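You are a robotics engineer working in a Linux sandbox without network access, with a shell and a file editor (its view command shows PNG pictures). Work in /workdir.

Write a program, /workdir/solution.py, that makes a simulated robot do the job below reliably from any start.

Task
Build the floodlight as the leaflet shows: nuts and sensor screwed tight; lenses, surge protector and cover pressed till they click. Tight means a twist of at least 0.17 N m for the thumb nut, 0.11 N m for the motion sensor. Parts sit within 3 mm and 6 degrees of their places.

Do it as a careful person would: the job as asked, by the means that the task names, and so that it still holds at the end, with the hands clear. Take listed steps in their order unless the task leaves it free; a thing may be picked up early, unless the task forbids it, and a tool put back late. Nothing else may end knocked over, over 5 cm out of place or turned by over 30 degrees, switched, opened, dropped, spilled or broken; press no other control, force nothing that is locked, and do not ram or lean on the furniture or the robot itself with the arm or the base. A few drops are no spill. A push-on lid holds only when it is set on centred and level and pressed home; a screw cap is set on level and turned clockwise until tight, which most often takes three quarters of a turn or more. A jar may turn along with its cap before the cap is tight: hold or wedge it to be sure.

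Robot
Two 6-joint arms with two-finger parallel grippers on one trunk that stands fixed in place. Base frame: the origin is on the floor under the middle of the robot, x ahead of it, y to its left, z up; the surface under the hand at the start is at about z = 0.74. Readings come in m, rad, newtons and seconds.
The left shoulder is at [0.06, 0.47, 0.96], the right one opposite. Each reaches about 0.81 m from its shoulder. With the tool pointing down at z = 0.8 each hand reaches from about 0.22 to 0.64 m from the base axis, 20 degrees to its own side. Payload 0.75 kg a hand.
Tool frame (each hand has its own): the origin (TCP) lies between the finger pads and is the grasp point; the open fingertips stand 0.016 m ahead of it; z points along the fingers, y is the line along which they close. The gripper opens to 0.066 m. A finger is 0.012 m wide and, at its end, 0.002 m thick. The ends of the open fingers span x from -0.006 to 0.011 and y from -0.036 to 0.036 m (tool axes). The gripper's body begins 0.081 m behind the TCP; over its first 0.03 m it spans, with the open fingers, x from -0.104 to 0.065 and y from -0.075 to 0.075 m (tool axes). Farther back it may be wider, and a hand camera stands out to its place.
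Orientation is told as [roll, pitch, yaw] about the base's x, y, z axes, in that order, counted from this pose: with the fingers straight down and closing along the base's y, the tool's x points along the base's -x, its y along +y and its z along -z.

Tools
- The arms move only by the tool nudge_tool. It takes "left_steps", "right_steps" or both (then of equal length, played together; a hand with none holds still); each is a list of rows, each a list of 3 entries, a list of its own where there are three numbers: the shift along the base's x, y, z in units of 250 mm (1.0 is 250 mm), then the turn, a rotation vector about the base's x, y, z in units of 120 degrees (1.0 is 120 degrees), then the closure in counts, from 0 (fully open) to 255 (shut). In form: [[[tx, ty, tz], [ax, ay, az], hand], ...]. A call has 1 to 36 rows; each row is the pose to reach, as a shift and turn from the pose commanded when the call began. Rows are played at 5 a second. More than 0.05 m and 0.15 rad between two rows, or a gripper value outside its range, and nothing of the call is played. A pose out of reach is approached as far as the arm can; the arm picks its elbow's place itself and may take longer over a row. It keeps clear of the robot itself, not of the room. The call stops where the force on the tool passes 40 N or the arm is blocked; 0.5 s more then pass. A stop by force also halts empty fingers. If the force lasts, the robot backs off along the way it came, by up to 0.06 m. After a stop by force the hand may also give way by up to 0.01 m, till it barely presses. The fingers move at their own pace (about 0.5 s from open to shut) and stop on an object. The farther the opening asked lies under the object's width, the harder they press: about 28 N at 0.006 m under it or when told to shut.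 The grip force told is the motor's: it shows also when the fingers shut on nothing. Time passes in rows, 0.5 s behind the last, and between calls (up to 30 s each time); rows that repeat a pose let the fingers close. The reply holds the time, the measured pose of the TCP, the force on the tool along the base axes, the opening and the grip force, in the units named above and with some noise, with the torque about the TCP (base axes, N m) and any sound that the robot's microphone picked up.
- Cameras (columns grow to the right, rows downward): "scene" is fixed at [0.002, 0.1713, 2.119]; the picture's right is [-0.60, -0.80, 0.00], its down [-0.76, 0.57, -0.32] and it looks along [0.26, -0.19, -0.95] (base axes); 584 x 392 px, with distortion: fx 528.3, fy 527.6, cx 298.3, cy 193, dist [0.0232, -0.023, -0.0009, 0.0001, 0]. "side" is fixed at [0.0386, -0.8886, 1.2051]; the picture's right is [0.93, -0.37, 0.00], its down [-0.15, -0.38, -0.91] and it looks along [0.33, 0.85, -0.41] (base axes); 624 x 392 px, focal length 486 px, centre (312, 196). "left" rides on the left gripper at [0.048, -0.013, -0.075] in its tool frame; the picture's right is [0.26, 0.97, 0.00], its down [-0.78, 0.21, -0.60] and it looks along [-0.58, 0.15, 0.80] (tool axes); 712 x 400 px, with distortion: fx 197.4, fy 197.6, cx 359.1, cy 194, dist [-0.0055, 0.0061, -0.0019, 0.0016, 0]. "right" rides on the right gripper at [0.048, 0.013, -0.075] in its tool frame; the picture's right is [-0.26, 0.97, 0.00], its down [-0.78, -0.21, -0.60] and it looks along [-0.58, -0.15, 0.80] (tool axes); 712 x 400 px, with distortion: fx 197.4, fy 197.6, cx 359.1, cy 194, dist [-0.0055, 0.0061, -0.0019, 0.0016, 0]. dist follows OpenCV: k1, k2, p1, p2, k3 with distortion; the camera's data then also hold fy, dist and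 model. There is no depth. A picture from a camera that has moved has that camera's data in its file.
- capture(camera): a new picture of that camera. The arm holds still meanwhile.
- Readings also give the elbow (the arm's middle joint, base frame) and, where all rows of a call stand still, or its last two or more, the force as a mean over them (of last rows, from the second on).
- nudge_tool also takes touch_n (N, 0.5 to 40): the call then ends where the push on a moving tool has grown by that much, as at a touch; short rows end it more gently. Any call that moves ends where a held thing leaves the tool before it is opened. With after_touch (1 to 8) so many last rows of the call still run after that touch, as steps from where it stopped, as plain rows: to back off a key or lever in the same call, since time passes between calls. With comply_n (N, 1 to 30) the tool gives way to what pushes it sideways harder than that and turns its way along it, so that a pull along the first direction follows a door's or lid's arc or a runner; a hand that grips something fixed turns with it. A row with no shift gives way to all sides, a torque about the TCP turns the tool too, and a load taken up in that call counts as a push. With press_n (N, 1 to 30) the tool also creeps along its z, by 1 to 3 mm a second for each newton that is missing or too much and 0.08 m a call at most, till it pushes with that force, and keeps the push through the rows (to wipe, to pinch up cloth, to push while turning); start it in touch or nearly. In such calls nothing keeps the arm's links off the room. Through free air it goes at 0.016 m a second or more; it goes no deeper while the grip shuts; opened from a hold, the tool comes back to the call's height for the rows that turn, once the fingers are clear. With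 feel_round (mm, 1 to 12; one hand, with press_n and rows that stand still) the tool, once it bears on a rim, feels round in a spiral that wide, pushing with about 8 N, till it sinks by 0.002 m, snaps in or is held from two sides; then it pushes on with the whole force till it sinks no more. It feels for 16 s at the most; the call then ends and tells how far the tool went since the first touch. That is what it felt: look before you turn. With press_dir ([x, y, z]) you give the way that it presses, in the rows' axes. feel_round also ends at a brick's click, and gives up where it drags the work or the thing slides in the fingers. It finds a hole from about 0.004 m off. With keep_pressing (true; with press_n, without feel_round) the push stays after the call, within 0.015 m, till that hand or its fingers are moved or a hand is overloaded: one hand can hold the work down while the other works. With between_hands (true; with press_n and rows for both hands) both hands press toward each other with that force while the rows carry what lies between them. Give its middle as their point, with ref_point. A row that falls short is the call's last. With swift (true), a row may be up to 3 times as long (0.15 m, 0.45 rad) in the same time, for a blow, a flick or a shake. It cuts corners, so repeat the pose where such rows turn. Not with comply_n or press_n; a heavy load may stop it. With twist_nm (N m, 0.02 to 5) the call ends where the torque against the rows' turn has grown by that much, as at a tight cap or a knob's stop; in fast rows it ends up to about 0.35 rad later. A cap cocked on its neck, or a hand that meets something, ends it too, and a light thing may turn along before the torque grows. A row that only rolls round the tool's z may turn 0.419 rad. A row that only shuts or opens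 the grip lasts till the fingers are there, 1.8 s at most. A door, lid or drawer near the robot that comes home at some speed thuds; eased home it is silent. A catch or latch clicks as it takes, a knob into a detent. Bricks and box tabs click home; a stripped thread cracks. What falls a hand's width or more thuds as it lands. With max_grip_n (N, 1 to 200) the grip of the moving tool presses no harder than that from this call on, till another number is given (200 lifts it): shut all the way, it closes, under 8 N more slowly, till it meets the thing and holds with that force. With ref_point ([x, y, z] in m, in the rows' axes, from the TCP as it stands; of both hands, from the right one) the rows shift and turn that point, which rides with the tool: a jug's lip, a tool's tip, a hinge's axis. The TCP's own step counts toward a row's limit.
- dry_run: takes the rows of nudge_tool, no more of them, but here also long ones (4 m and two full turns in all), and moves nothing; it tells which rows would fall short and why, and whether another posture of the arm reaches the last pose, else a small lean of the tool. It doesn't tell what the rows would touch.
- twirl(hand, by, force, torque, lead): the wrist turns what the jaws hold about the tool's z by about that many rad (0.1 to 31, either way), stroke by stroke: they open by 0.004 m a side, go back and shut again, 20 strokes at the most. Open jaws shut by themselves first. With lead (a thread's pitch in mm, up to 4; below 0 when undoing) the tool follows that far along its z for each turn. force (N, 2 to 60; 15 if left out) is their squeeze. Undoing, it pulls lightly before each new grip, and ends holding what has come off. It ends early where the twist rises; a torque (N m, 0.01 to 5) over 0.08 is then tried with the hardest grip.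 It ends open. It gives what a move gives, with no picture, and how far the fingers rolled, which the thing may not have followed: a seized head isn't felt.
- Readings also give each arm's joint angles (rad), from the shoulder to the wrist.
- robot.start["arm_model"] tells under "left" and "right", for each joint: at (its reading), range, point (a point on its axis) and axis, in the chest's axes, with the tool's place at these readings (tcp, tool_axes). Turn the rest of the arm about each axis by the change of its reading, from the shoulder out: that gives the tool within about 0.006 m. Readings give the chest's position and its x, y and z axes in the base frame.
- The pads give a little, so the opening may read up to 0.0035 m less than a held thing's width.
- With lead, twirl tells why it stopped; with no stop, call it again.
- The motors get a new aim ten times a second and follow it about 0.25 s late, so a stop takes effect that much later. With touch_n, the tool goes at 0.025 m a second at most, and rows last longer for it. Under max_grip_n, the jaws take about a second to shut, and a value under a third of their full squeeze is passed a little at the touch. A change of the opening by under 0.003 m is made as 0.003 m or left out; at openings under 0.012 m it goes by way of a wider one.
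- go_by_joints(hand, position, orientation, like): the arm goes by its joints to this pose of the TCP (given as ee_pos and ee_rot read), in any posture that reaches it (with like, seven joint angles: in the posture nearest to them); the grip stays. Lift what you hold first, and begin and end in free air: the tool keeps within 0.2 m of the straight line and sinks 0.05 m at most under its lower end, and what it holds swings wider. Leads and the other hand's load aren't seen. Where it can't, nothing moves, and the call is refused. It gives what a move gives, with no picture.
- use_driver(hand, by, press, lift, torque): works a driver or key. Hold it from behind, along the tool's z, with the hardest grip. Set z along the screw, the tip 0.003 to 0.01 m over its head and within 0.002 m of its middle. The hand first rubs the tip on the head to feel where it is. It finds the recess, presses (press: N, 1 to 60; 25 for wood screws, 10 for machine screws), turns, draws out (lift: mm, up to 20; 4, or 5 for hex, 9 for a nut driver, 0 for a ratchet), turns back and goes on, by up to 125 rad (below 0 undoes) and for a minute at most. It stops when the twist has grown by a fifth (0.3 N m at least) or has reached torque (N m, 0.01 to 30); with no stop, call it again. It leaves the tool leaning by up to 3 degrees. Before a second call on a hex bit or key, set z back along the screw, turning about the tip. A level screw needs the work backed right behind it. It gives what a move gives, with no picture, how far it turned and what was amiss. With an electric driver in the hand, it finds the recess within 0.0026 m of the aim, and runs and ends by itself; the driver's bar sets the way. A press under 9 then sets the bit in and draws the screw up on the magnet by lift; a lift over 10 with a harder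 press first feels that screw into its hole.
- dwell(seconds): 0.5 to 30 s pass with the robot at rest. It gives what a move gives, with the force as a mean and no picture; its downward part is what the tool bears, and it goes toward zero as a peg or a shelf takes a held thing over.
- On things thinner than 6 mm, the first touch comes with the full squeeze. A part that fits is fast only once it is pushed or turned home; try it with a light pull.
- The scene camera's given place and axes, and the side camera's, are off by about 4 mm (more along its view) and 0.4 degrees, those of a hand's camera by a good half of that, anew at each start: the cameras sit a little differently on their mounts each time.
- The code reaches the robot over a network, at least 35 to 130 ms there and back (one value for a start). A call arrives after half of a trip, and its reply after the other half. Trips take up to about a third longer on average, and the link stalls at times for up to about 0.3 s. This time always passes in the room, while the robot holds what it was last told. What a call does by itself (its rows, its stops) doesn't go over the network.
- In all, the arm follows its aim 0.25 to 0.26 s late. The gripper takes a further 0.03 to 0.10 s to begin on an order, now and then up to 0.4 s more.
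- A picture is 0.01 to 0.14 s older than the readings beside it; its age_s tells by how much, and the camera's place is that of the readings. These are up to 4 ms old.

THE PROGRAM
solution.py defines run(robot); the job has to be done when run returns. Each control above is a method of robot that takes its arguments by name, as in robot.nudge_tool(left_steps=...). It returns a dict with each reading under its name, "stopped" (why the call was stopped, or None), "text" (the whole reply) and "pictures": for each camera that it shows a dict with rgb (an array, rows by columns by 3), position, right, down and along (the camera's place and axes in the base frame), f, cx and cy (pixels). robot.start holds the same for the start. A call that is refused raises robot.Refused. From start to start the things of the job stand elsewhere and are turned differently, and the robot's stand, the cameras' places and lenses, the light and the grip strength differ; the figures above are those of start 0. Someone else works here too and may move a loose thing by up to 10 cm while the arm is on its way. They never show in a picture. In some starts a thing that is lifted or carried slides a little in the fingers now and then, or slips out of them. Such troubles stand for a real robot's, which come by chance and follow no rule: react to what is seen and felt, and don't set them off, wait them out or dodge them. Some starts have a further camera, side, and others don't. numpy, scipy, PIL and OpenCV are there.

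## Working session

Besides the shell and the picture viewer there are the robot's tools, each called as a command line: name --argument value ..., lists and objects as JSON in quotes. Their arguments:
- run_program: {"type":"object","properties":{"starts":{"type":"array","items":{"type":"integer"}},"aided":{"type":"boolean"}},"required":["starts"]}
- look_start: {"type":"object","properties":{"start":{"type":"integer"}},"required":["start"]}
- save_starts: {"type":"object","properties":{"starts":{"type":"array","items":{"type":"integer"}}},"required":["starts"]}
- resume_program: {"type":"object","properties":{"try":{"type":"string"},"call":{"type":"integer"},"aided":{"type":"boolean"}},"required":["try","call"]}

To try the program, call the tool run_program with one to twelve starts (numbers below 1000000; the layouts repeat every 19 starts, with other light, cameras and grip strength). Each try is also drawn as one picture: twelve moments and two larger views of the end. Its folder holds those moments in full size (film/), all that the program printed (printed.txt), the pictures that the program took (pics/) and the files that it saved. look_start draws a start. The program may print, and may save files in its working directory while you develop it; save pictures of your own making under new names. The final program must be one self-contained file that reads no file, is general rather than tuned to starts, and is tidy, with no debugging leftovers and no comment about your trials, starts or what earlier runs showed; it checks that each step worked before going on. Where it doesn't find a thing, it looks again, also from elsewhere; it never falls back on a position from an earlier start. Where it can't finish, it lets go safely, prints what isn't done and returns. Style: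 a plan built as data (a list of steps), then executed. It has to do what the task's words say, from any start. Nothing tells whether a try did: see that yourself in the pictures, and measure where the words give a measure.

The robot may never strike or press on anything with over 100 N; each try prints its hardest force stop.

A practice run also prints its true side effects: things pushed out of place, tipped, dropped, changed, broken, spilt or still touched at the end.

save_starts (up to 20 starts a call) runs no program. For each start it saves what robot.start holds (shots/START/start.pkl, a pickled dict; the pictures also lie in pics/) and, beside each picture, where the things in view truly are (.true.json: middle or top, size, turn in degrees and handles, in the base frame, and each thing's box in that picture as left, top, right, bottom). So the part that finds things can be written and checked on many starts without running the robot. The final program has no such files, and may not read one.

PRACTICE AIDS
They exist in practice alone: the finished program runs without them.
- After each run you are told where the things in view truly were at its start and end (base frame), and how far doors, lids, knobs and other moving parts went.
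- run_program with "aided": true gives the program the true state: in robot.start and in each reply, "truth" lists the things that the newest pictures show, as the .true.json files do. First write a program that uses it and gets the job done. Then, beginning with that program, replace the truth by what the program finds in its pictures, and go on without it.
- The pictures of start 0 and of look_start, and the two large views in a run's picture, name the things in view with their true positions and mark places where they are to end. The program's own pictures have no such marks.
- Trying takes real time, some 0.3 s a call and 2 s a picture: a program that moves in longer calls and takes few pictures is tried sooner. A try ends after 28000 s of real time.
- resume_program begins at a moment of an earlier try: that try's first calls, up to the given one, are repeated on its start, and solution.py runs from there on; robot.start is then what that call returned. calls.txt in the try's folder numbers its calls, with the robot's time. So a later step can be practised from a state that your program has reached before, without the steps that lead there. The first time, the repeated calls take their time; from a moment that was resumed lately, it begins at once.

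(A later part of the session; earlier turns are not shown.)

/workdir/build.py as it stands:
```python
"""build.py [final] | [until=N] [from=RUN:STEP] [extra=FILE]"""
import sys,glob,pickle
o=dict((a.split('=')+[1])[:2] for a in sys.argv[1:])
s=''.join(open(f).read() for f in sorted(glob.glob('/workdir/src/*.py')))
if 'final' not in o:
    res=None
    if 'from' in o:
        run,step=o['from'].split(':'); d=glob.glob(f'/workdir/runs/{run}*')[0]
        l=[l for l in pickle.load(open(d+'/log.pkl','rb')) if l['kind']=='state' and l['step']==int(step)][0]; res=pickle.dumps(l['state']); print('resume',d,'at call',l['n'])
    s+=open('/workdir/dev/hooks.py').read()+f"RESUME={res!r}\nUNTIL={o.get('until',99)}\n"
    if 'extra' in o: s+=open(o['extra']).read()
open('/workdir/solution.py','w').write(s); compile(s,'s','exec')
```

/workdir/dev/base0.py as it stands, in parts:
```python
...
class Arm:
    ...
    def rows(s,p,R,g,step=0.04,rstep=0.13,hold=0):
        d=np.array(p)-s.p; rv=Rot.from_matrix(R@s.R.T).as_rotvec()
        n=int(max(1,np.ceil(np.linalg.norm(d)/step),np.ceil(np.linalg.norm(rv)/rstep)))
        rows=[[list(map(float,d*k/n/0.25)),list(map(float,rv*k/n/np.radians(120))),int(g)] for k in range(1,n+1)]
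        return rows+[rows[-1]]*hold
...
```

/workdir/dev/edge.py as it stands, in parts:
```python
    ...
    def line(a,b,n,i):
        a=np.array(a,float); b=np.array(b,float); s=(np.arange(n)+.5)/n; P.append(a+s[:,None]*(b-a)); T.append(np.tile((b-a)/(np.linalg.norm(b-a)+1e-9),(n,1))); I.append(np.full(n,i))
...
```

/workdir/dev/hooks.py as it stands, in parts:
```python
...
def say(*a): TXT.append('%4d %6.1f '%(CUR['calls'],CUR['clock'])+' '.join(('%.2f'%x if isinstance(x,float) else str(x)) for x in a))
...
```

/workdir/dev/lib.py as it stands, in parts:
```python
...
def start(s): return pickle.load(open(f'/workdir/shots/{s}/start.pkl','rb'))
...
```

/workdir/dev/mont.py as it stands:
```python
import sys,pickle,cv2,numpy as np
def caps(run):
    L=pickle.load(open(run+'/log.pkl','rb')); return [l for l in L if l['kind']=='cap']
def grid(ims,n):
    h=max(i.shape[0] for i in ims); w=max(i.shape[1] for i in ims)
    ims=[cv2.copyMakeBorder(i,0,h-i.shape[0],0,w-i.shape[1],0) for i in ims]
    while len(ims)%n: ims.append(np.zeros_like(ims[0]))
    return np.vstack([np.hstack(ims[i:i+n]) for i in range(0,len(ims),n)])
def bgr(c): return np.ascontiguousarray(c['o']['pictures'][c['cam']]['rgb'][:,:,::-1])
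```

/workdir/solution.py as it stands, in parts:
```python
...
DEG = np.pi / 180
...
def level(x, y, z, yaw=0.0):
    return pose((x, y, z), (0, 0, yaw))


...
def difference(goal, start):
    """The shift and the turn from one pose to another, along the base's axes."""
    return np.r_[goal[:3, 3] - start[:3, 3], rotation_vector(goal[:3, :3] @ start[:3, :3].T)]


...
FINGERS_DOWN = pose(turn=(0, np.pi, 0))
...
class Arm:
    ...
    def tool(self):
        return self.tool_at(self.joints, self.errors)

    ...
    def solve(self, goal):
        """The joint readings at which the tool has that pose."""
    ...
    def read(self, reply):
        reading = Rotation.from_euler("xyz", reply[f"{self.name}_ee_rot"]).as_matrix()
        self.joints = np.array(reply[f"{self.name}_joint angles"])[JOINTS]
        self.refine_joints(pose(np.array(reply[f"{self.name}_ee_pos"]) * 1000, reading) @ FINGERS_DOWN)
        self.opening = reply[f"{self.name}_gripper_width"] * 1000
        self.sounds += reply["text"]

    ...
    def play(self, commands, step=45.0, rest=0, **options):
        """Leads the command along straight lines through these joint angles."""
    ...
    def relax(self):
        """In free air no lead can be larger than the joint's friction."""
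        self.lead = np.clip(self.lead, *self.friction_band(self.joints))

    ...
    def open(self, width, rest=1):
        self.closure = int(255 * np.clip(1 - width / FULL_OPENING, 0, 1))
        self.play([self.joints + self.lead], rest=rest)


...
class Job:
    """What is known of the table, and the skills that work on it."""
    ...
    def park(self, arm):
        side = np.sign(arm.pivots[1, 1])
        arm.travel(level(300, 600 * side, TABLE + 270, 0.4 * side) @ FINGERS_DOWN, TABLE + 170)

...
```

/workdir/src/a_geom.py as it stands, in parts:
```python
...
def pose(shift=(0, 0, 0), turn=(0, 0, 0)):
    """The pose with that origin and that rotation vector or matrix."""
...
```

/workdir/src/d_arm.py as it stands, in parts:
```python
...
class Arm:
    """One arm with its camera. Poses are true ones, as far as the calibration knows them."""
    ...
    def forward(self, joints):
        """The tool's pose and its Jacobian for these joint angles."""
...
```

```bash
cd /workdir && sed -e 's/  */ /g' runs/008_start0/log.txt | awk '/STEP 0/{p=1} p||/CAL|fit/' | awk '/STEP 1/{exit} 1' | cut -c1-200
```

```text
 5 10.7 fit body 0.89 [-0.47 9.23 6.82 2.08 -1.46 -0.92]
 7 14.3 fit body 0.94 [ 3.39 -1.14 -0.4 -0.07 -0.35 0. ]
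 9 17.9 fit body 0.87 [ 0.03 0.05 0.05 -0.13 -0.01 0.04]
 11 22.8 fit body 0.89 [-0.16 -2.49 0.78 -0.15 -0.25 -0.15]
 13 26.7 fit body 0.97 [-0.13 0.92 0.37 0.07 -0.11 0. ]
 13 26.7 CAL right [ 0.46 -0.01 -0.21 0.01 3.01 -0.44] [11.69 -2.67 -0.96] [-3. 1.46 3.18] [1.88 1.65 1.38 0.4 0.71 0.8 ]
 16 35.2 fit body 0.85 [-3.67 -1.69 1.56 -2.65 2.05 6.25]
 18 38.8 fit body 0.90 [-0.08 2.16 -0.03 -0.14 -0.22 -0.02]
 20 42.4 fit body 0.79 [ 0.51 -0.28 0.14 0. 0.13 -0.07]
 22 47.3 fit body 0.88 [0.2 0.53 0.53 0.09 0.01 0.04]
 24 51.3 fit body 0.92 [ 0.16 -0.02 -0.18 0.01 -0.01 0.04]
 24 51.3 CAL left [ 0.91 -0.04 -0.09 -3.38 1.12 -4.42] [ 2.24 -3.78 -1.57] [-0.84 1.86 0.4 ] [2.04 1.7 1.41 0.42 0.75 0.86]
 24 51.3 STEP 0 diode board
 24 51.3 PICK diode board [392. 252. 756.] left lean 0.00 yaw -0.00 cost 1.64
 25 54.1 mv l [366.9 252.4 868.4] miss [-0.06 0.37 0.42 0.14 0.22 0.28] dq [-380 -597 899 15 -297 -823] eq [-0.8 1. -3.1 0.2 6.7 3.9] F [ 9 -6 -3]
 26 54.1 fit BOARD_SHAPE 1.00 [ 0.52 -0.88 0.32 -0.08 0.02 0.03]
 26 54.1 found [391.12 251.48 756.32] true [ 0.9 0.5 -0.3 0. 0. ]
 27 56.2 mv l [390.6 250. 786.6] miss [-0.53 -1.5 2.29 -0.25 -0.17 -0.59] dq [ -33 231 -21 -1 -213 -37] eq [ 2.8 -6.8 1.9 3.1 0.1 -9.7] F [-7 4 4]
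 28 56.2 fit BOARD_SHAPE 0.98 [ 0.14 -0.16 -0.09 0.12 -0.01 -0.03]
 28 56.2 found [390.95 251.33 755.91] true [1. 0.7 0.1 0. 0. ]
 29 57.6 mv l [392.2 250.9 773.6] miss [ 1.28 -0.45 0.71 -0.32 -0.25 0.16] dq [ -3 35 0 -2 -28 9] eq [-2. -1.8 -0. 3.4 -4.9 -1.8] F [-5 3 3]
 30 58.5 mv l [389.9 252.4 766.5] miss [-1.04 1.11 -1.43 0.3 0.09 0.53] dq [ 2 14 1 -3 -8 2] eq [ 0.8 2.2 2.9 -5.2 -0.9 14. ] F [2 0 3]
 31 59.4 mv l [389.5 252.2 766.9] miss [-1.41 0.87 -1.01 0.47 0.37 -0.6 ] dq [ -1 -2 -3 5 1 -14] eq [ 1.9 3.2 -1.2 -5.3 7.9 -4.6] F [-3 1 -5]
 32 60.3 mv l [392.6 249.6 767.7] miss [ 1.67 -1.73 0.82 -0.44 -0.31 0.18] dq [ 0 0 0 0 -8 10] eq [-0.3 -0.7 -2.7 5.1 -5.3 -1.1] F [ 2 -2 -2]
 33 61.1 mv l [390.2 251.5 767.8] miss [-0.78 0.21 0.05 -0.09 0.26 0.27] dq [ 0 0 0 -4 12 0] eq [-1.3 -0.5 0.8 5.8 2.6 -1. ] F [ 1 -1 -6]
 34 62.0 mv l [391. 251.9 768. ] miss [ 0.06 0.6 0.23 0.3 0.08 -0.08] dq [ 0 0 0 -2 -4 -3] eq [ 0.5 0.5 -2.2 -5.5 5.7 3.3] F [-2 2 -3]
 35 62.8 mv l [393.1 249.7 768.4] miss [ 2.11 -1.59 0.44 -0.41 -0.58 -0.1 ] dq [ 0 0 0 4 -2 -2] eq [ 0.2 -0.7 -0.8 0.7 -10.8 -2. ] F [ 5 -3 -3]
 36 63.6 mv l [389.8 252.2 768.4] miss [-1.16 0.92 -0.03 0.22 0.37 -0.06] dq [ 0 0 0 -1 13 3] eq [-0.5 0.1 -0.1 0.4 7.4 -1.9] F [ 1 -1 -5]
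 37 64.4 mv l [390.9 251. 768.6] miss [-0.14 -0.27 0.17 -0.12 0.02 0.04] dq [ 0 0 0 1 -7 0] eq [-0.2 -0.7 0.6 2.9 -0.8 -1.7] F [ 0 0 -2]
 38 66.1 open (0,) 43.10 28.20
 39 70.1 mv l [384.1 -8.6 816.7] miss [-0.89 1.96 -5.27 0.45 0.46 -0.07] dq [ 397 473 -1130 -3 654 -1176] eq [-1.4 6.4 5.4 2.3 -0.8 -3. ] F [-12 19 0]
 40 70.1 fit body 0.76 [ 0.04 0.33 0.37 0.04 0.06 -0.09]
 40 70.1 fit BOARD_SHAPE 0.99 [-0.14 0.52 0.47 0.31 -0. 0.04]
 40 70.1 held [ 0.03 0.14 12.46] part [-38.37 1.13 63.84 0.58 -0.38 179.97] true [ 0.4 -0.1 -1.8 1. -90. ]
 41 71.6 mv l [385.6 -11.2 809.6] miss [ 0.75 -1.15 4.13 -0.41 0.01 -0.08] dq [ 0 14 9 -3 -30 2] eq [-1.4 -4. -6.2 4.3 4.4 -3.7] F [ 2 -2 3]
 42 72.5 mv l [384.8 -9.2 803. ] miss [-0.05 0.89 -2.51 0.12 0.16 0.3 ] dq [ 1 4 6 -4 -4 4] eq [-1.2 2.7 3.2 1.2 -2.6 3.8] F [-11 15 1]
 43 73.5 mv l [385.2 -10.4 807.1] miss [ 0.33 -0.33 1.62 0.05 -0.07 0.05] dq [ 1 -3 -3 -1 3 -4] eq [ 0.4 0.7 -6.9 -1.5 6.3 1.6] F [-2 2 -5]
 44 74.3 mv l [384.8 -9.9 802.2] miss [-0.06 0.24 -3.3 -0.01 -0.05 -0.4 ] dq [ 0 -1 7 2 -6 -2] eq [ 0.1 2.3 6.8 -0.7 -9.7 -6.7] F [ 14 -20 -4]
 45 75.2 mv l [384.2 -9.2 802.8] miss [-0.64 0.88 -2.68 0.25 0.06 0.07] dq [ 0 -2 -7 1 10 7] eq [ 0.6 2. 5.2 -1.6 -3.1 2.2] F [ 1 -2 -8]
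 46 76.0 mv l [385.7 -11.3 810.4] miss [ 0.82 -1.21 4.9 -0.11 -0.14 0.02] dq [-1 -2 -5 2 3 -2] eq [ 0.4 -1.3 -14.2 -1. 12.5 0.8] F [-1 2 -7]
 47 77.0 mv l [385.2 -10.6 804.9] miss [ 0.34 -0.56 -0.6 -0.12 -0.14 -0.09] dq [ 0 1 14 1 -13 -1] eq [ 0.3 0.9 0.3 -0.8 -4.3 -1.1] F [ 2 -4 3]
 48 77.9 mv l [383.5 -9.1 801.8] miss [-1.4 1.03 -3.08 0.2 0.2 0.35] dq [0 0 0 0 3 2] eq [ 0.7 0.4 9.7 1. -5.2 6.5] F [ 13 -19 2]
 49 77.9 fit body 0.80 [ 0.12 -0.27 0.12 -0. 0.22 -0.09]
 49 77.9 fit BOARD_SHAPE 1.00 [ 0.01 -0.08 0.04 -0.18 0.03 -0.01]
 49 77.9 held [ 0.11 0.12 12.42] part [ -38.86 1.32 49.04 0.04 0.91 -179.61] true [ -0.1 -0.3 -2. 1. -90. ]
 50 79.5 mv l [386.8 -10.5 809.4] miss [ 1.89 -0.38 3.95 -0.22 0.05 -0.46] dq [ -4 -3 -8 6 3 -12] eq [ -3.3 -0.2 -13.1 2.8 10.7 -12. ] F [-2 2 -5]
 51 80.4 mv l [385. -10.7 804.2] miss [ 0.17 -0.6 -1.25 -0.25 -0.04 0.17] dq [ 3 0 13 -3 -11 12] eq [-0.3 0.4 3.5 1.9 -8. 2.2] F [ 4 -5 -4]
 52 81.2 mv l [384.2 -10.6 807. ] miss [-0.67 -0.49 1.61 0.1 -0.02 0.04] dq [ 0 0 -4 -2 8 -2] eq [ 1.9 -0.5 -4.5 -1.3 6.2 2.9] F [-1 1 -6]
 53 82.3 mv l [382.8 -10.3 803.1] miss [-2.09 -0.17 -2.3 0.14 0.06 -0.23] dq [-2 1 4 1 -6 -3] eq [ 3.4 0.2 7.6 -0.6 -5.1 -0.4] F [ 5 -8 2]
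 54 83.1 mv l [384.1 -9.4 804.3] miss [-0.82 0.79 -1.11 0.18 0.16 0.07] dq [-3 0 -8 1 5 0] eq [ 0.2 -0. 3.8 0.6 0.4 1.3] F [-8 11 -1]
 55 84.3 mv l [387. -12. 807.1] miss [ 2.16 -1.83 2.78 -0.52 -0.4 0.13] dq [ 0 0 0 -1 -5 -1] eq [-1.1 -1.1 -7.4 -0.8 -3. 1.3] F [-10 13 1]
 56 85.3 mv l [384.6 -8.6 805.1] miss [-0.3 1.51 -0.29 0.42 0.24 -0.19] dq [ 1 1 4 1 8 -2] eq [-0.8 1.9 -2.8 -0.7 9.4 -3.9] F [ 2 -3 1]
 57 86.1 mv l [384.7 -10.4 804. ] miss [-0.25 -0.31 -1.17 -0.2 0.05 0.17] dq [ 0 0 0 3 -7 3] eq [-0.2 -0.5 5. 2.7 -6.9 2.1] F [ 3 -6 2]
 58 86.1 fit body 0.81 [-0.3 -0.26 0.09 0.01 0.15 -0.09]
 58 86.1 fit BOARD_SHAPE 0.99 [ 0.02 0.25 -0.03 0.32 -0.03 0.01]
 58 86.1 held [-0.15 0.11 12.45] part [ -37.61 -0.87 51.19 -0.09 -0.64 -179.78] true [ 0.6 -0.1 -0.2 0. -90. ]
 59 87.6 mv l [385.7 -10.3 808.1] miss [ 0.85 -0.34 2.67 -0.28 0.11 0.07] dq [ 0 2 -10 -5 13 -3] eq [-2.4 -2.4 -4.4 4.4 3.8 -2.1] F [-13 17 1]
 60 88.5 mv l [384.4 -8.5 801.1] miss [-0.47 1.41 -4.37 0.11 0.04 -0.09] dq [ 2 2 4 -4 -4 2] eq [ -0.5 -0.2 15.3 -0.6 -13.3 -1.9] F [ 6 -9 2]
 61 89.3 mv l [385.4 -10.1 810.2] miss [ 0.53 -0.18 4.74 0.02 0.01 0.11] dq [ 0 0 -15 1 13 2] eq [ -0.6 -2.9 -10.4 0. 13.7 1.3] F [-11 17 0]
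 62 90.2 mv l [385.1 -10. 803.2] miss [ 0.16 -0.08 -2.27 -0.1 -0.1 0.1 ] dq [ 1 3 10 0 -14 -1] eq [ 0. 0.9 5.9 -0.5 -9.3 1.9] F [ 2 -4 3]
 63 91.2 mv l [385.4 -10.6 809.8] miss [ 0.54 -0.69 4.35 0.03 -0.09 -0.17] dq [ 0 -1 -6 1 9 -2] eq [ 0.5 -0.9 -13.1 -1.7 13.6 -2.2] F [-4 5 -3]
 64 92.2 mv l [384.7 -8.8 800. ] miss [-0.17 1.15 -5.48 0. 0.03 -0.1 ] dq [ 0 1 13 2 -14 2] eq [ -1. 1.7 15.4 0.4 -16.8 -2.9] F [ 3 -6 3]
 65 93.2 mv l [386.9 -11.7 813.9] miss [ 2.06 -1.78 8.42 -0.16 -0.14 0.22] dq [ 1 -2 -15 0 17 3] eq [ -1.1 0.9 -30.4 -0.4 26. 2.6] F [-1 2 -2]
 66 94.1 mv l [384.3 -8.5 799.6] miss [-0.57 1.48 -5.88 0.1 0.15 -0.1 ] dq [ 1 -1 30 0 -26 -3] eq [ -1. 2.3 15.5 1.2 -14.9 -3. ] F [ 14 -20 -2]
 67 94.1 fit body 0.80 [ 0.11 0.01 0.14 0. 0.12 -0.1 ]
 67 94.1 fit BOARD_SHAPE 1.00 [-0.01 0.04 0.09 0.34 -0.01 0. ]
 67 94.1 held [-0.18 0.11 12.37] part [-38.16 1.04 45.94 0. 0.29 179.97] true [ 0.2 -0. 0.1 0. -90. ]
 68 95.4 mv l [384.1 -8.8 806.3] miss [-0.78 1.21 0.95 0.16 0.33 0.18] dq [ 0 2 -29 -2 29 1] eq [-1.2 -3.1 2.9 3.3 5.7 1.2] F [-10 17 2]
 69 96.5 mv l [385.9 -12. 805.3] miss [ 1.03 -2.04 -1.01 -0.13 -0.08 -0.33] dq [ 0 0 0 0 -7 -3] eq [ 0.5 11.3 -18.8 0.1 4.8 -5.3] F [-3 5 1]
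 70 97.3 mv l [384.7 -10.1 803.8] miss [-0.25 -0.04 -1.48 -0.03 -0.09 0.31] dq [ 0 0 0 -1 11 6] eq [ 0.7 -0.4 5.7 -0.9 -6.7 6.3] F [-2 4 -1]
 71 98.2 mv l [383.3 -9. 801.5] miss [-1.58 1.01 -3.9 0.32 0.16 0.38] dq [ 0 -8 10 -1 -8 -5] eq [ 1.5 2.4 8.6 -0.7 -4.7 8.4] F [ 17 -25 -6]
 72 99.0 mv l [384. -8.7 806.1] miss [-0.93 1.26 0.7 0.26 0.14 -0.51] dq [-2 -2 -9 1 5 -8] eq [ 0.4 -4. 5.5 -0.7 3.6 -8.4] F [ 3 -4 -7]
 73 100.1 mv l [386.9 -13.1 810.8] miss [ 2.01 -3.11 4.71 -0.88 -0.49 -0.24] dq [ 0 0 0 0 -8 9] eq [-0.4 -4.6 -7. 1.5 -5.9 -4.9] F [-2 1 -6]
 74 101.2 mv l [382.6 -7.3 805.4] miss [-2.25 2.72 -0.01 0.44 0.36 0.17] dq [ 0 9 2 -1 10 4] eq [ 0.3 -8.7 17.4 1. 1.2 3. ] F [-6 7 1]
 75 102.2 mv l [384.5 -9.5 804.1] miss [-0.36 0.4 -1.2 0.13 0.19 -0.33] dq [ 0 0 0 -2 -17 -2] eq [-0.4 2.7 -1.1 1.6 2.1 -6.5] F [-3 5 2]
 76 104.2 push 2 miss [ 1.92 -3.04 16.98 -1.09 -0.76 0.05] F [-9. 12. 19.] w 43.10 true [ -0.1 -0.7 0. 1. -90. ]
 77 105.7 open (51,) 51.00 0.20
 78 107.1 mv l [386.2 -10.8 800.4] miss [ 1.16 -1. -1.49 0.18 0.09 0.05] dq [ 0 -25 -12 0 37 0] eq [ -0.5 14.7 -23.9 -0.4 12.8 0.3] F [ 1 -2 -7]
 79 107.1 DONE diode board true [ 12. -4. -10. 50. -90.]
```

View /workdir/runs/008_start0/film.png

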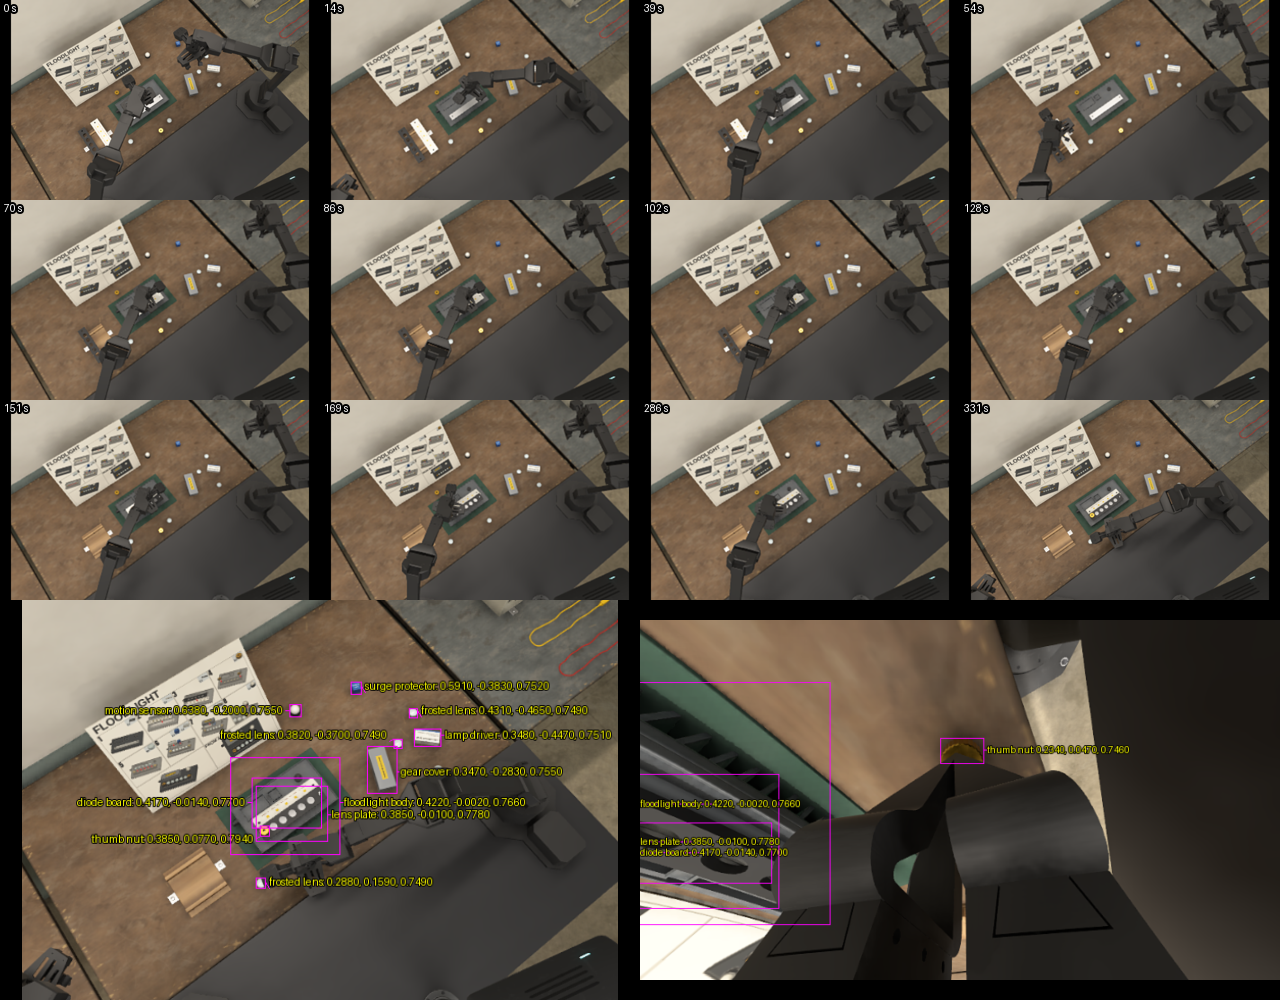

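```bash
cd /workdir && cat > lg <<'E'
#!/bin/bash
# lg RUN [from-step] [to-step] [grep -v pattern]
sed -e 's/  */ /g' -e 's/\[ /[/g' runs/$1*/log.txt | awk -v a="STEP ${2} " -v b="STEP ${3:-99} " -v all="$2" 'all==""||index($0,a){p=1} index($0,b){exit} p' | grep -Ev "${4:- mv }" | cut -c1-330
E
chmod +x lg; ./lg 008 2 | grep -v fit; ./lg 008 3 99 xxx | grep ' mv' | cut -c1-90
```

```text
 124 154.3 STEP 2 thumb nut
 124 154.3 PICK thumb nut [241. 1. 740.] left lean 0.00 yaw -66.00 cost 1.67
 126 156.6 found [241.27 0.7 739.76] true [-0.3 0.3 0.2 0. -111. ]
 128 158.2 found [241.02 0.74 739.69] true [-0. 0.3 0.3 0. -111. ]
 137 167.0 open (0,) 23.50 28.00
 139 169.2 held [-0.28 0.01 19.64] part [-34.14 89.43 66.46 0.91 -1.94 -133.64] true [0.1 0.6 0.5 0. -89. ]
 148 176.6 held [-0.76 0.03 19.6 ] part [-36.68 86.45 53.01 -0.13 -1.86 -135.23] true [-0.3 0.6 -0. 2. -90. ]
 151 178.9 held [-0.93 0.06 19.55] part [-37.01 87.48 52.74 0.41 -0.81 -135.15] true [0. 0.5 -0.7 3. -90. ]
 158 184.5 held [-1.11 0.17 19.56] part [-36.94 87.76 52.35 0.63 -1.19 -134.98] true [-0.1 0.2 -0.3 3. -90. ]
 159 186.6 push 2 miss [0.12 0.39 -1.02 -0.04 -0.06 -0.05] F [7. -8. 10.] w 23.50 true [-0.1 -0.4 1. 0. -90. ]
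 160 256.1 TEXT twirl None ['fingers rolled: 3.578', 'strokes: 5']
 162 285.6 TEXT twirl the arm has no room for the strokes ['fingers rolled: 0.419', 'strokes: 3', 'stopped: the arm has no room for the strokes']
 164 287.3 open (31.5,) 31.60 0.00
 166 288.7 DONE thumb nut true [0. -1. 5. 0. 38.]
 166 288.7 STEP 3 thumb nut
 166 288.7 PICK thumb nut [553. 67. 740.] left lean -15.00 yaw -16.00 cost 5.14
 168 296.3 found [552.48 67.14 740.07] true [0.5 -0.1 -0.1 0. -136. ]
 170 298.1 found [552.35 67.43 740.58] true [0.6 -0.4 -0.6 0. -136. ]
 173 301.9 open (0,) 23.80 28.10
 173 301.9 PUT [235. 50. 740.]
 177 308.0 push 1.50 miss [-0.84 -2.15 4.04 -0.08 -0.24 -0.76] F [-3. 9. 12.] w 23.80 true [-0.2 -0.8 -0. 0. 164. ]
 178 309.3 open (31.5,) 31.60 0.10
 179 310.9 PICK thumb nut [235. 50. 740.] right lean 0.00 yaw 75.00 cost 1.83
 182 319.9 found [233.42 45.22 739.4 ] true [0.6 1.8 0.6 0. 164. ]
 183 321.1 TEXT nudge_tool None ["right hand out of reach, approached as far as the arm can: row 1 (row 1: the arm would meet the robot's body; short by 0.013 m and 0.0 rad)"]
 184 321.1 found [233.28 45.01 739.5 ] true [0.7 2. 0.5 0. 164. ]
 185 323.0 TEXT nudge_tool None ["right hand out of reach, approached as far as the arm can: row 5 (row 5: the arm would meet the robot's body; short by 0.009 m and 0.0 rad)"]
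 186 323.8 TEXT nudge_tool None ["right hand out of reach, approached as far as the arm can: row 1 (row 1: the arm would meet the robot's body; short by 0.008 m and 0.0 rad)"]
 187 324.6 TEXT nudge_tool None ["right hand out of reach, approached as far as the arm can: row 1 (row 1: the arm would meet the robot's body; short by 0.008 m and 0.0 rad)"]
 188 325.5 TEXT nudge_tool None ["right hand out of reach, approached as far as the arm can: row 1 (row 1: the arm would meet the robot's body; short by 0.009 m and 0.0 rad)"]
 189 326.3 TEXT nudge_tool None ["right hand out of reach, approached as far as the arm can: row 1 (row 1: the arm would meet the robot's body; short by 0.008 m and 0.0 rad)"]
 190 327.2 TEXT nudge_tool None ["right hand out of reach, approached as far as the arm can: row 1 (row 1: the arm would meet the robot's body; short by 0.006 m and 0.0 rad)"]
 191 328.0 TEXT nudge_tool None ["right hand out of reach, approached as far as the arm can: row 1 (row 1: the arm would meet the robot's body; short by 0.015 m and 0.0 rad)"]
 192 328.8 TEXT nudge_tool None ["right hand out of reach, approached as far as the arm can: row 1 (row 1: the arm would meet the robot's body; short by 0.014 m and 0.0 rad)"]
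 193 329.6 TEXT nudge_tool None ["right hand out of reach, approached as far as the arm can: row 1 (row 1: the arm would meet the robot's body; short by 0.014 m and 0.0 rad)"]
 194 331.1 open (0,) 0.00 21.90
 194 331.1 TROUBLE the thumb nut isn't in the fingers
 194 331.1 Traceback (most recent call last):
 File "solution.py", line 1013, in run
 try: (_resume if RESUME else _run)(Spy(robot))
 ~~~~~~~~~~~~~~~~~~~~~~~~~~~~~^^^^^^^^^^^^
 File "solution.py", line 930, in run
 job.carry_out(step)
 ~~~~~~~~~~~~~^^^^^^
 File "solution.py", line 962, in g
 r=f(self,*a,**k)
 File "solution.py", line 910, in carry_out
 seat = self.fetch(step)
 File "solution.py", line 865, in fetch
 self.pick(thing, start)
 ~~~~~~~~~^^^^^^^^^^^^^^
 File "solution.py", line 962, in g
 r=f(self,*a,**k)
 File "solution.py", line 815, in pick
 self.check_grip()
 ~~~~~~~~~~~~~~~^^
 File "solution.py", line 821, in check_grip
 raise Trouble(f"the {self.held.kind.name} isn't in the fingers")
<run_path>.Trouble: the thumb nut isn't in the fingers

 167 296.3 mv l [546.7 69.4 814.8] miss [-0.43 0.75 -0.97 0.78 0.89 0.54] dq [-165 274 -45
 169 298.1 mv l [549.7 68.4 781.6] miss [0.18 0.44 2.66 -0.1 0. 0.04] dq [-3 42 42 -3 -106
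 171 299.4 mv l [549.8 68.3 767.7] miss [0.4 0. 1.73 -0.26 -0.14 0.07] dq [1 25 4 -3 -27 5
 172 300.4 mv l [549.9 68.1 761.1] miss [0.49 -0.16 0.13 -0.27 -0.14 0.15] dq [1 15 -7 -2 
 174 305.1 mv l [235.9 53.4 775.4] miss [1.24 2.08 3.15 0.18 -0.45 -0.43] dq [441 -590 114
 175 305.9 mv l [235.9 50.3 766. ] miss [1.25 -1.02 0.81 -0.05 -0.19 -0.04] dq [2 28 -6 16
 176 306.8 mv l [234.2 50.3 765.1] miss [-0.4 -0.99 -0.59 -0.17 0.37 0.3 ] dq [0 0 0 7 8 -
 179 310.9 mv l [233.7 50.1 789.1] miss [-0.26 1.28 -3.17 0.62 0.31 0.34] dq [0 -68 -4 -14
 180 315.4 mv l [297.3 596.6 1011.5] miss [-2.71 -3.39 1.52 0.14 -0.39 -0.06] dq [-1670 -7
 181 319.9 mv r [234.7 40.4 813.7] miss [0.46 -6.63 -1.93 -1.12 0.36 -0.43] dq [1771 1146 
 183 321.1 mv r [235.4 43.3 809.8] miss [1.93 -1.92 32.38 -0.47 0.13 -0.09] dq [4 57 19 3 
 185 323.0 mv r [236. 46.4 775.3] miss [2.69 1.37 11.33 0.18 -0.12 -0.09] dq [4 72 21 3 -1
 186 323.8 mv r [235.7 46.3 774.6] miss [2.39 1.29 15.64 0.19 -0.06 -0.09] dq [4 24 12 1 -
 187 324.6 mv r [235.5 46.2 774.4] miss [2.26 1.15 15.45 0.11 0.03 -0.03] dq [3 23 11 0 -3
 188 325.5 mv r [235.4 46. 774.1] miss [2.16 1.04 15.15 0.11 0.03 -0.03] dq [4 22 12 -1 -3
 189 326.3 mv r [235.5 45.8 774. ] miss [2.17 0.78 14.96 0.1 0.03 -0.03] dq [4 22 11 -1 -3
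 190 327.2 mv r [235.5 45.9 773.2] miss [2.18 0.85 14.16 0.03 -0.01 -0.03] dq [4 23 10 -1 
 191 328.0 mv r [235.5 45.9 773. ] miss [2.18 0.85 13.97 0.03 -0.01 -0.03] dq [3 20 11 0 -
 192 328.8 mv r [235.4 45.8 772.8] miss [2.08 0.76 13.77 0.03 -0.01 -0.03] dq [3 20 11 0 -
 193 329.6 mv r [235.3 45.8 772.6] miss [1.99 0.76 13.57 0.03 -0.01 -0.03] dq [3 20 10 0 -
```

```bash
cd /workdir
cat > dev/x1.py <<'E'
def _run(robot):
    j=Job(robot); a=j.arms[0]; j.park(j.arms[1]); R=[]
    for P,yaw in (((390,252,850),0),((385,-10,850),-90)):
        o=robot.go_by_joints(hand='left',position=[x/1000 for x in P],orientation=[0,0,yaw*DEG]); a.read(o)
        q0=a.solve(level(*P,yaw*DEG)@FINGERS_DOWN); a.lead=q0-a.joints
        def go(d,tag,**k): a.play([q0+np.array(x)/1000 for x in np.atleast_2d(d)],**k); R.append((tag,np.atleast_2d(d)[-1],(a.joints-q0)*1000,a.tool[:3,3]-P))
        def wait(d): a.read(robot.dwell(seconds=.5)); a.lead=q0+np.array(d)/1000-a.joints; R.append(('w',np.array(d),(a.joints-q0)*1000,a.tool[:3,3]-P))
        Z=np.zeros(6); W=np.array([0,0,0,.5,1,1])
        for i in range(5): go(Z,'z')
        for x in [*range(0,16,2),*range(16,-16,-2),*range(-16,1,2)]: go(W*x,'s')
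        for x in (20,-20,10,-10,0):
            go(W*x,'j')
            for i in range(3): wait(W*x)
        A=np.array([6,26,20,3,12,8])
        for k in range(6):
            go([A*(-1)**(i+k)*(1-i/8) for i in range(9) for _ in range(1+(k>2))],'d'); wait(Z)
    pickle.dump(R,open('r.pkl','wb'))
    D=[]
    for a in j.arms:
        s=1 if a.name=='left' else -1
        j.park(j.arms[0]); P=(300,100*s,850); o=robot.go_by_joints(hand=a.name,position=[x/1000 for x in P],orientation=[0,0,-s*1.0]); a.read(o); a.relax(); O=level(*P,-s*1.0)@FINGERS_DOWN
        if s==1: continue
        for y in (50,-50,-150,-300,-450):
            rad=np.degrees(np.arctan2(y+470,170))
            for yaw in range(-90,181,45):
                if abs(yaw-rad)>140: continue
                lo,hi=150,310
                for i in range(5):
                    x=(lo+hi)/2; rows=[]
                    for G in (level(x+60,y,850,yaw*DEG),level(x,y,757,yaw*DEG)):
                        c=difference(G@FINGERS_DOWN,O); rows.append([(c[:3]/250).tolist(),(c[3:]/120/DEG).tolist(),0])
                    t=robot.r.dry_run(right_steps=rows)['text']
                    if 'every row' in t: hi=x
                    else: lo=x; last=t
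                D.append((y,yaw,hi))
    say(D); say(last)
E
python3 build.py extra=dev/x1.py
```

```text
(no output)
```

run_program --starts '[0]' --aided true

```text
start 0: the program ran to its end; ended at 199 s after 302 calls; force stops 0; side effects: none; picture: runs/009_start0/film.png
truly, at the start (base frame, m): diode board middle [0.392, 0.252, 0.757], turned 0.0 degrees; lens plate middle [0.392, 0.328, 0.759], turned 0.0 degrees; lamp driver middle [0.348, -0.447, 0.751], turned 45.0 degrees; thumb nut middle [0.241, 0.001, 0.746], turned -111.0 degrees; thumb nut middle [0.553, 0.067, 0.746], turned -136.0 degrees; frosted lens middle [0.288, 0.159, 0.749], turned 27.0 degrees; frosted lens middle [0.382, -0.37, 0.749], turned 159.0 degrees; frosted lens middle [0.253, -0.408, 0.749], turned 67.0 degrees; frosted lens middle [0.257, -0.066, 0.749], turned 4.0 degrees; frosted lens middle [0.431, -0.465, 0.749], turned -112.0 degrees; surge protector middle [0.591, -0.383, 0.752], turned -111.0 degrees; gear cover middle [0.347, -0.283, 0.755], turned 158.0 degrees; motion sensor middle [0.638, -0.2, 0.755], turned 79.0 degrees; floodlight body middle [0.422, -0.001, 0.766], turned -90.0 degrees; leaflet middle [0.712, 0.074, 0.873], turned -91.0 degrees
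truly, at the end (base frame, m): diode board middle [0.392, 0.252, 0.757], turned 0.0 degrees; lens plate middle [0.392, 0.328, 0.759], turned 0.0 degrees; lamp driver middle [0.348, -0.447, 0.751], turned 45.0 degrees; thumb nut middle [0.241, 0.001, 0.746], turned -111.0 degrees; thumb nut middle [0.553, 0.067, 0.746], turned -136.0 degrees; frosted lens middle [0.288, 0.159, 0.749], turned 27.0 degrees; frosted lens middle [0.382, -0.37, 0.749], turned 159.0 degrees; frosted lens middle [0.253, -0.408, 0.749], turned 67.0 degrees; frosted lens middle [0.257, -0.066, 0.749], turned 4.0 degrees; frosted lens middle [0.431, -0.465, 0.749], turned -112.0 degrees; surge protector middle [0.591, -0.383, 0.752], turned -111.0 degrees; gear cover middle [0.347, -0.283, 0.755], turned 158.0 degrees; motion sensor middle [0.638, -0.2, 0.755], turned 79.0 degrees; floodlight body middle [0.422, -0.001, 0.766], turned -90.0 degrees; leaflet middle [0.712, 0.074, 0.873], turned -91.0 degrees; open polybag middle [0.413, 0.96, 0.779]
calls 147 clock 180.0
```

```bash
cd /workdir && d=$(ls -d runs/* | tail -1) && tail -3 $d/log.txt | cut -c1-1200 && python3 -c "import matplotlib" ; cat > dev/plot.py <<'E'
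import numpy as np,cv2
def plot(series,h=150,w=1500,marks=None):
    im=np.full((h,w,3),255,np.uint8); lo=min(np.min(s) for s in series); hi=max(np.max(s) for s in series)+1e-9
    Y=lambda v:int(h-8-(v-lo)/(hi-lo)*(h-16))
    if lo<0<hi: cv2.line(im,(0,Y(0)),(w,Y(0)),(200,200,200))
    for s,c in zip(series,[(255,0,0),(0,0,255),(0,150,0)]):
        P=np.array([(40+i*(w-50)/len(s),Y(v)) for i,v in enumerate(s)],np.int32); cv2.polylines(im,[P],False,c)
        for p in P: cv2.circle(im,tuple(map(int,p)),2,c,-1)
    cv2.putText(im,'%.0f'%hi,(0,14),0,.45,(0,0,0)); cv2.putText(im,'%.0f'%lo,(0,h-4),0,.45,(0,0,0)); im[-1]=0
    return im
E
python3 - <<E
import pickle,sys; sys.path.insert(0,'dev')
from plot import *
R=pickle.load(open('$d/r.pkl','rb')); c=np.array([r[1] for r in R]); q=np.array([r[2] for r in R]); p=np.array([r[3] for r in R])
cv2.imwrite('v/a.png',np.vstack([plot([c[:,i],q[:,i]]) for i in range(6)]+[plot(list(p.T))]))
E
```

```text
 146  177.4     mv l [ 294.8  594.4 1009.2] miss [-5.19 -5.61 -0.8  -0.07  0.16 -0.63] dq [-1492  -722   347     0   356   -94] eq [  9.5 -21.6  22.5  -0.3   2.1  -1.5] F [-6 -3 -4]
 147  180.0 [(50, -45, 245.0), (50, 0, 240.0), (50, 45, 245.0), (50, 90, 255.0), (50, 135, 245.0), (50, 180, 205.0), (-50, -45, 245.0), (-50, 0, 240.0), (-50, 45, 245.0), (-50, 90, 255.0), (-50, 135, 245.0), (-50, 180, 205.0), (-150, -45, 245.0), (-150, 0, 240.0), (-150, 45, 245.0), (-150, 90, 255.0), (-150, 135, 245.0), (-150, 180, 205.0), (-300, -90, 255.0), (-300, -45, 245.0), (-300, 0, 240.0), (-300, 45, 245.0), (-300, 90, 255.0), (-300, 135, 245.0), (-300, 180, 205.0), (-450, -90, 255.0), (-450, -45, 245.0), (-450, 0, 240.0), (-450, 45, 245.0), (-450, 90, 255.0), (-450, 135, 245.0)]
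 147  180.0 right hand would fall short: row 2 (row 2: the arm would meet the robot's body; short by 0.006 m and 0.0 rad; no clear posture reaches the last pose from here; it does with the tool turned by [-0.192, 0.192, 0.0] rad about the base axes)Traceback (most recent call last):
  File "<string>", line 1, in <module>
    import matplotlib
ModuleNotFoundError: No module named 'matplotlib'
```

View /workdir/v/a.png

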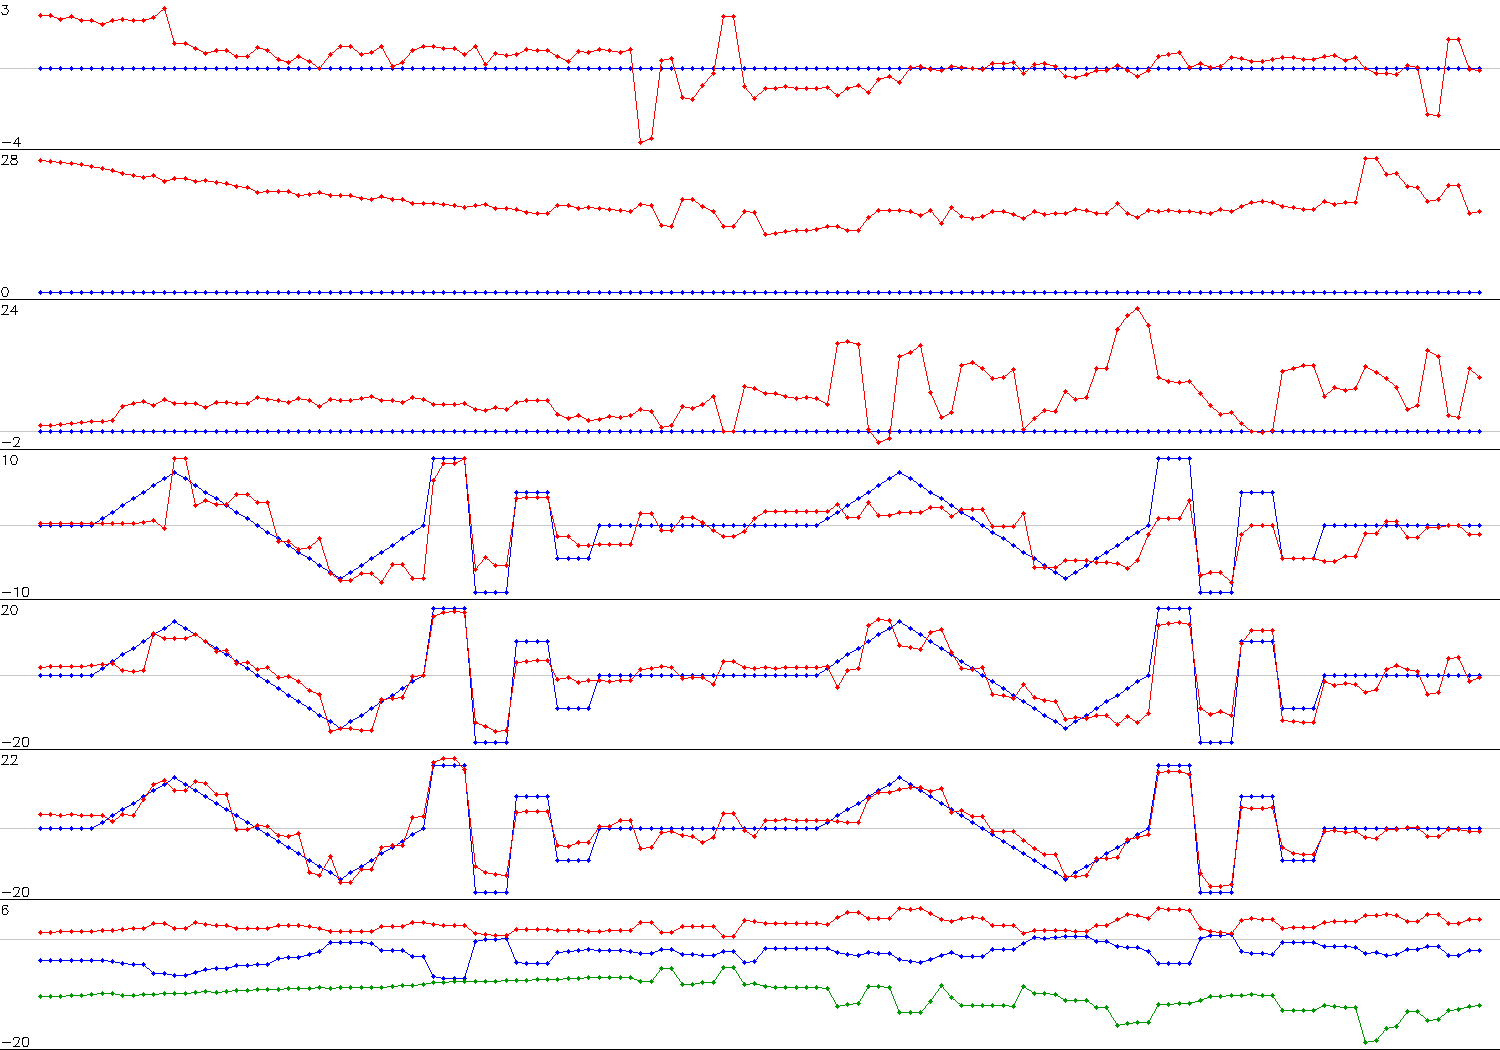

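```bash
cd /workdir && cat > dev/t7.py <<'E'
from lib import *
from plot import plot
class R_: start=start(0)
a=Arm(R_(),'left')
R=pickle.load(open('runs/009_start0/r.pkl','rb')); n=len(R)//2
c=np.array([r[1] for r in R]); q=np.array([r[2] for r in R])
Q0=np.array([a.solve(level(*P,yaw*DEG)@FINGERS_DOWN) for P,yaw in (((390,252,850),0),((385,-10,850),-90)) for _ in range(n)])
def six(T): return np.r_[T[:3,3],Rotation.from_matrix((T@FINGERS_DOWN)[:3,:3]).as_euler('xyz')]
C=np.array([six(a.forward(q0+x/1000)[0]) for q0,x in zip(Q0,c)]); M=np.array([six(a.forward(q0+x/1000)[0]) for q0,x in zip(Q0,q)])
best=None
for ps in (.01,.5,1,2):
  for rs in (1e-5,.002,.005,.5*DEG,.01):
    qq=np.array([a.solve(pose(np.round(x[:3]/ps)*ps,Rotation.from_euler('xyz',np.round(x[3:]/rs)*rs).as_matrix())@FINGERS_DOWN) for x in C])-Q0; qq*=1000
    print(ps,rs,np.array([np.corrcoef(np.diff(qq[:,i]-c[:,i]),np.diff(q[:,i]-.8*c[:,i]))[0,1] for i in range(2,6)]))
    if (ps,rs)==(1,.01): best=qq
cv2.imwrite('v/a.png',np.vstack([plot([best[:,i],q[:,i]]) for i in range(6)]))
E
python3 dev/t7.py; head -12 runs/009_start0/calls.txt | cut -c1-300
```

```text
0.01 1e-05 [-0.08  0.05  0.06  0.12]
0.01 0.002 [ 0.27 -0.01  0.21  0.07]
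0.01 0.005 [ 0.03 -0.14  0.1   0.1 ]
0.01 0.008726646259971648 [ 0.19 -0.11  0.21  0.08]
0.01 0.01 [ 0.28 -0.09  0.18 -0.04]
0.5 1e-05 [ 0.28 -0.03  0.16  0.1 ]
0.5 0.002 [ 0.29 -0.01  0.2   0.1 ]
0.5 0.005 [ 0.16 -0.14  0.14  0.11]
0.5 0.008726646259971648 [ 0.26 -0.11  0.23  0.09]
0.5 0.01 [ 0.34 -0.09  0.2  -0.03]
1 1e-05 [ 0.01 -0.12  0.01 -0.08]
1 0.002 [ 0.1  -0.01  0.13 -0.  ]
1 0.005 [ 0.06 -0.14  0.17  0.08]
1 0.008726646259971648 [ 0.2  -0.11  0.23  0.07]
1 0.01 [ 0.21 -0.09  0.17 -0.05]
2 1e-05 [-0.12  0.23 -0.16  0.04]
2 0.002 [-0.06 -0.   -0.06  0.07]
2 0.005 [-0.07 -0.14 -0.02  0.1 ]
2 0.008726646259971648 [ 0.03 -0.11  0.12  0.1 ]
2 0.01 [ 0.15 -0.09  0.12 -0.03]
1 3.1 s nudge_tool
2 4.9 s go_by_joints
3 5.7 s nudge_tool
4 6.6 s nudge_tool
5 7.4 s nudge_tool
6 8.2 s nudge_tool
7 9.1 s nudge_tool
8 9.9 s nudge_tool
9 10.7 s nudge_tool
10 11.6 s nudge_tool
11 12.4 s nudge_tool
12 13.2 s nudge_tool
```

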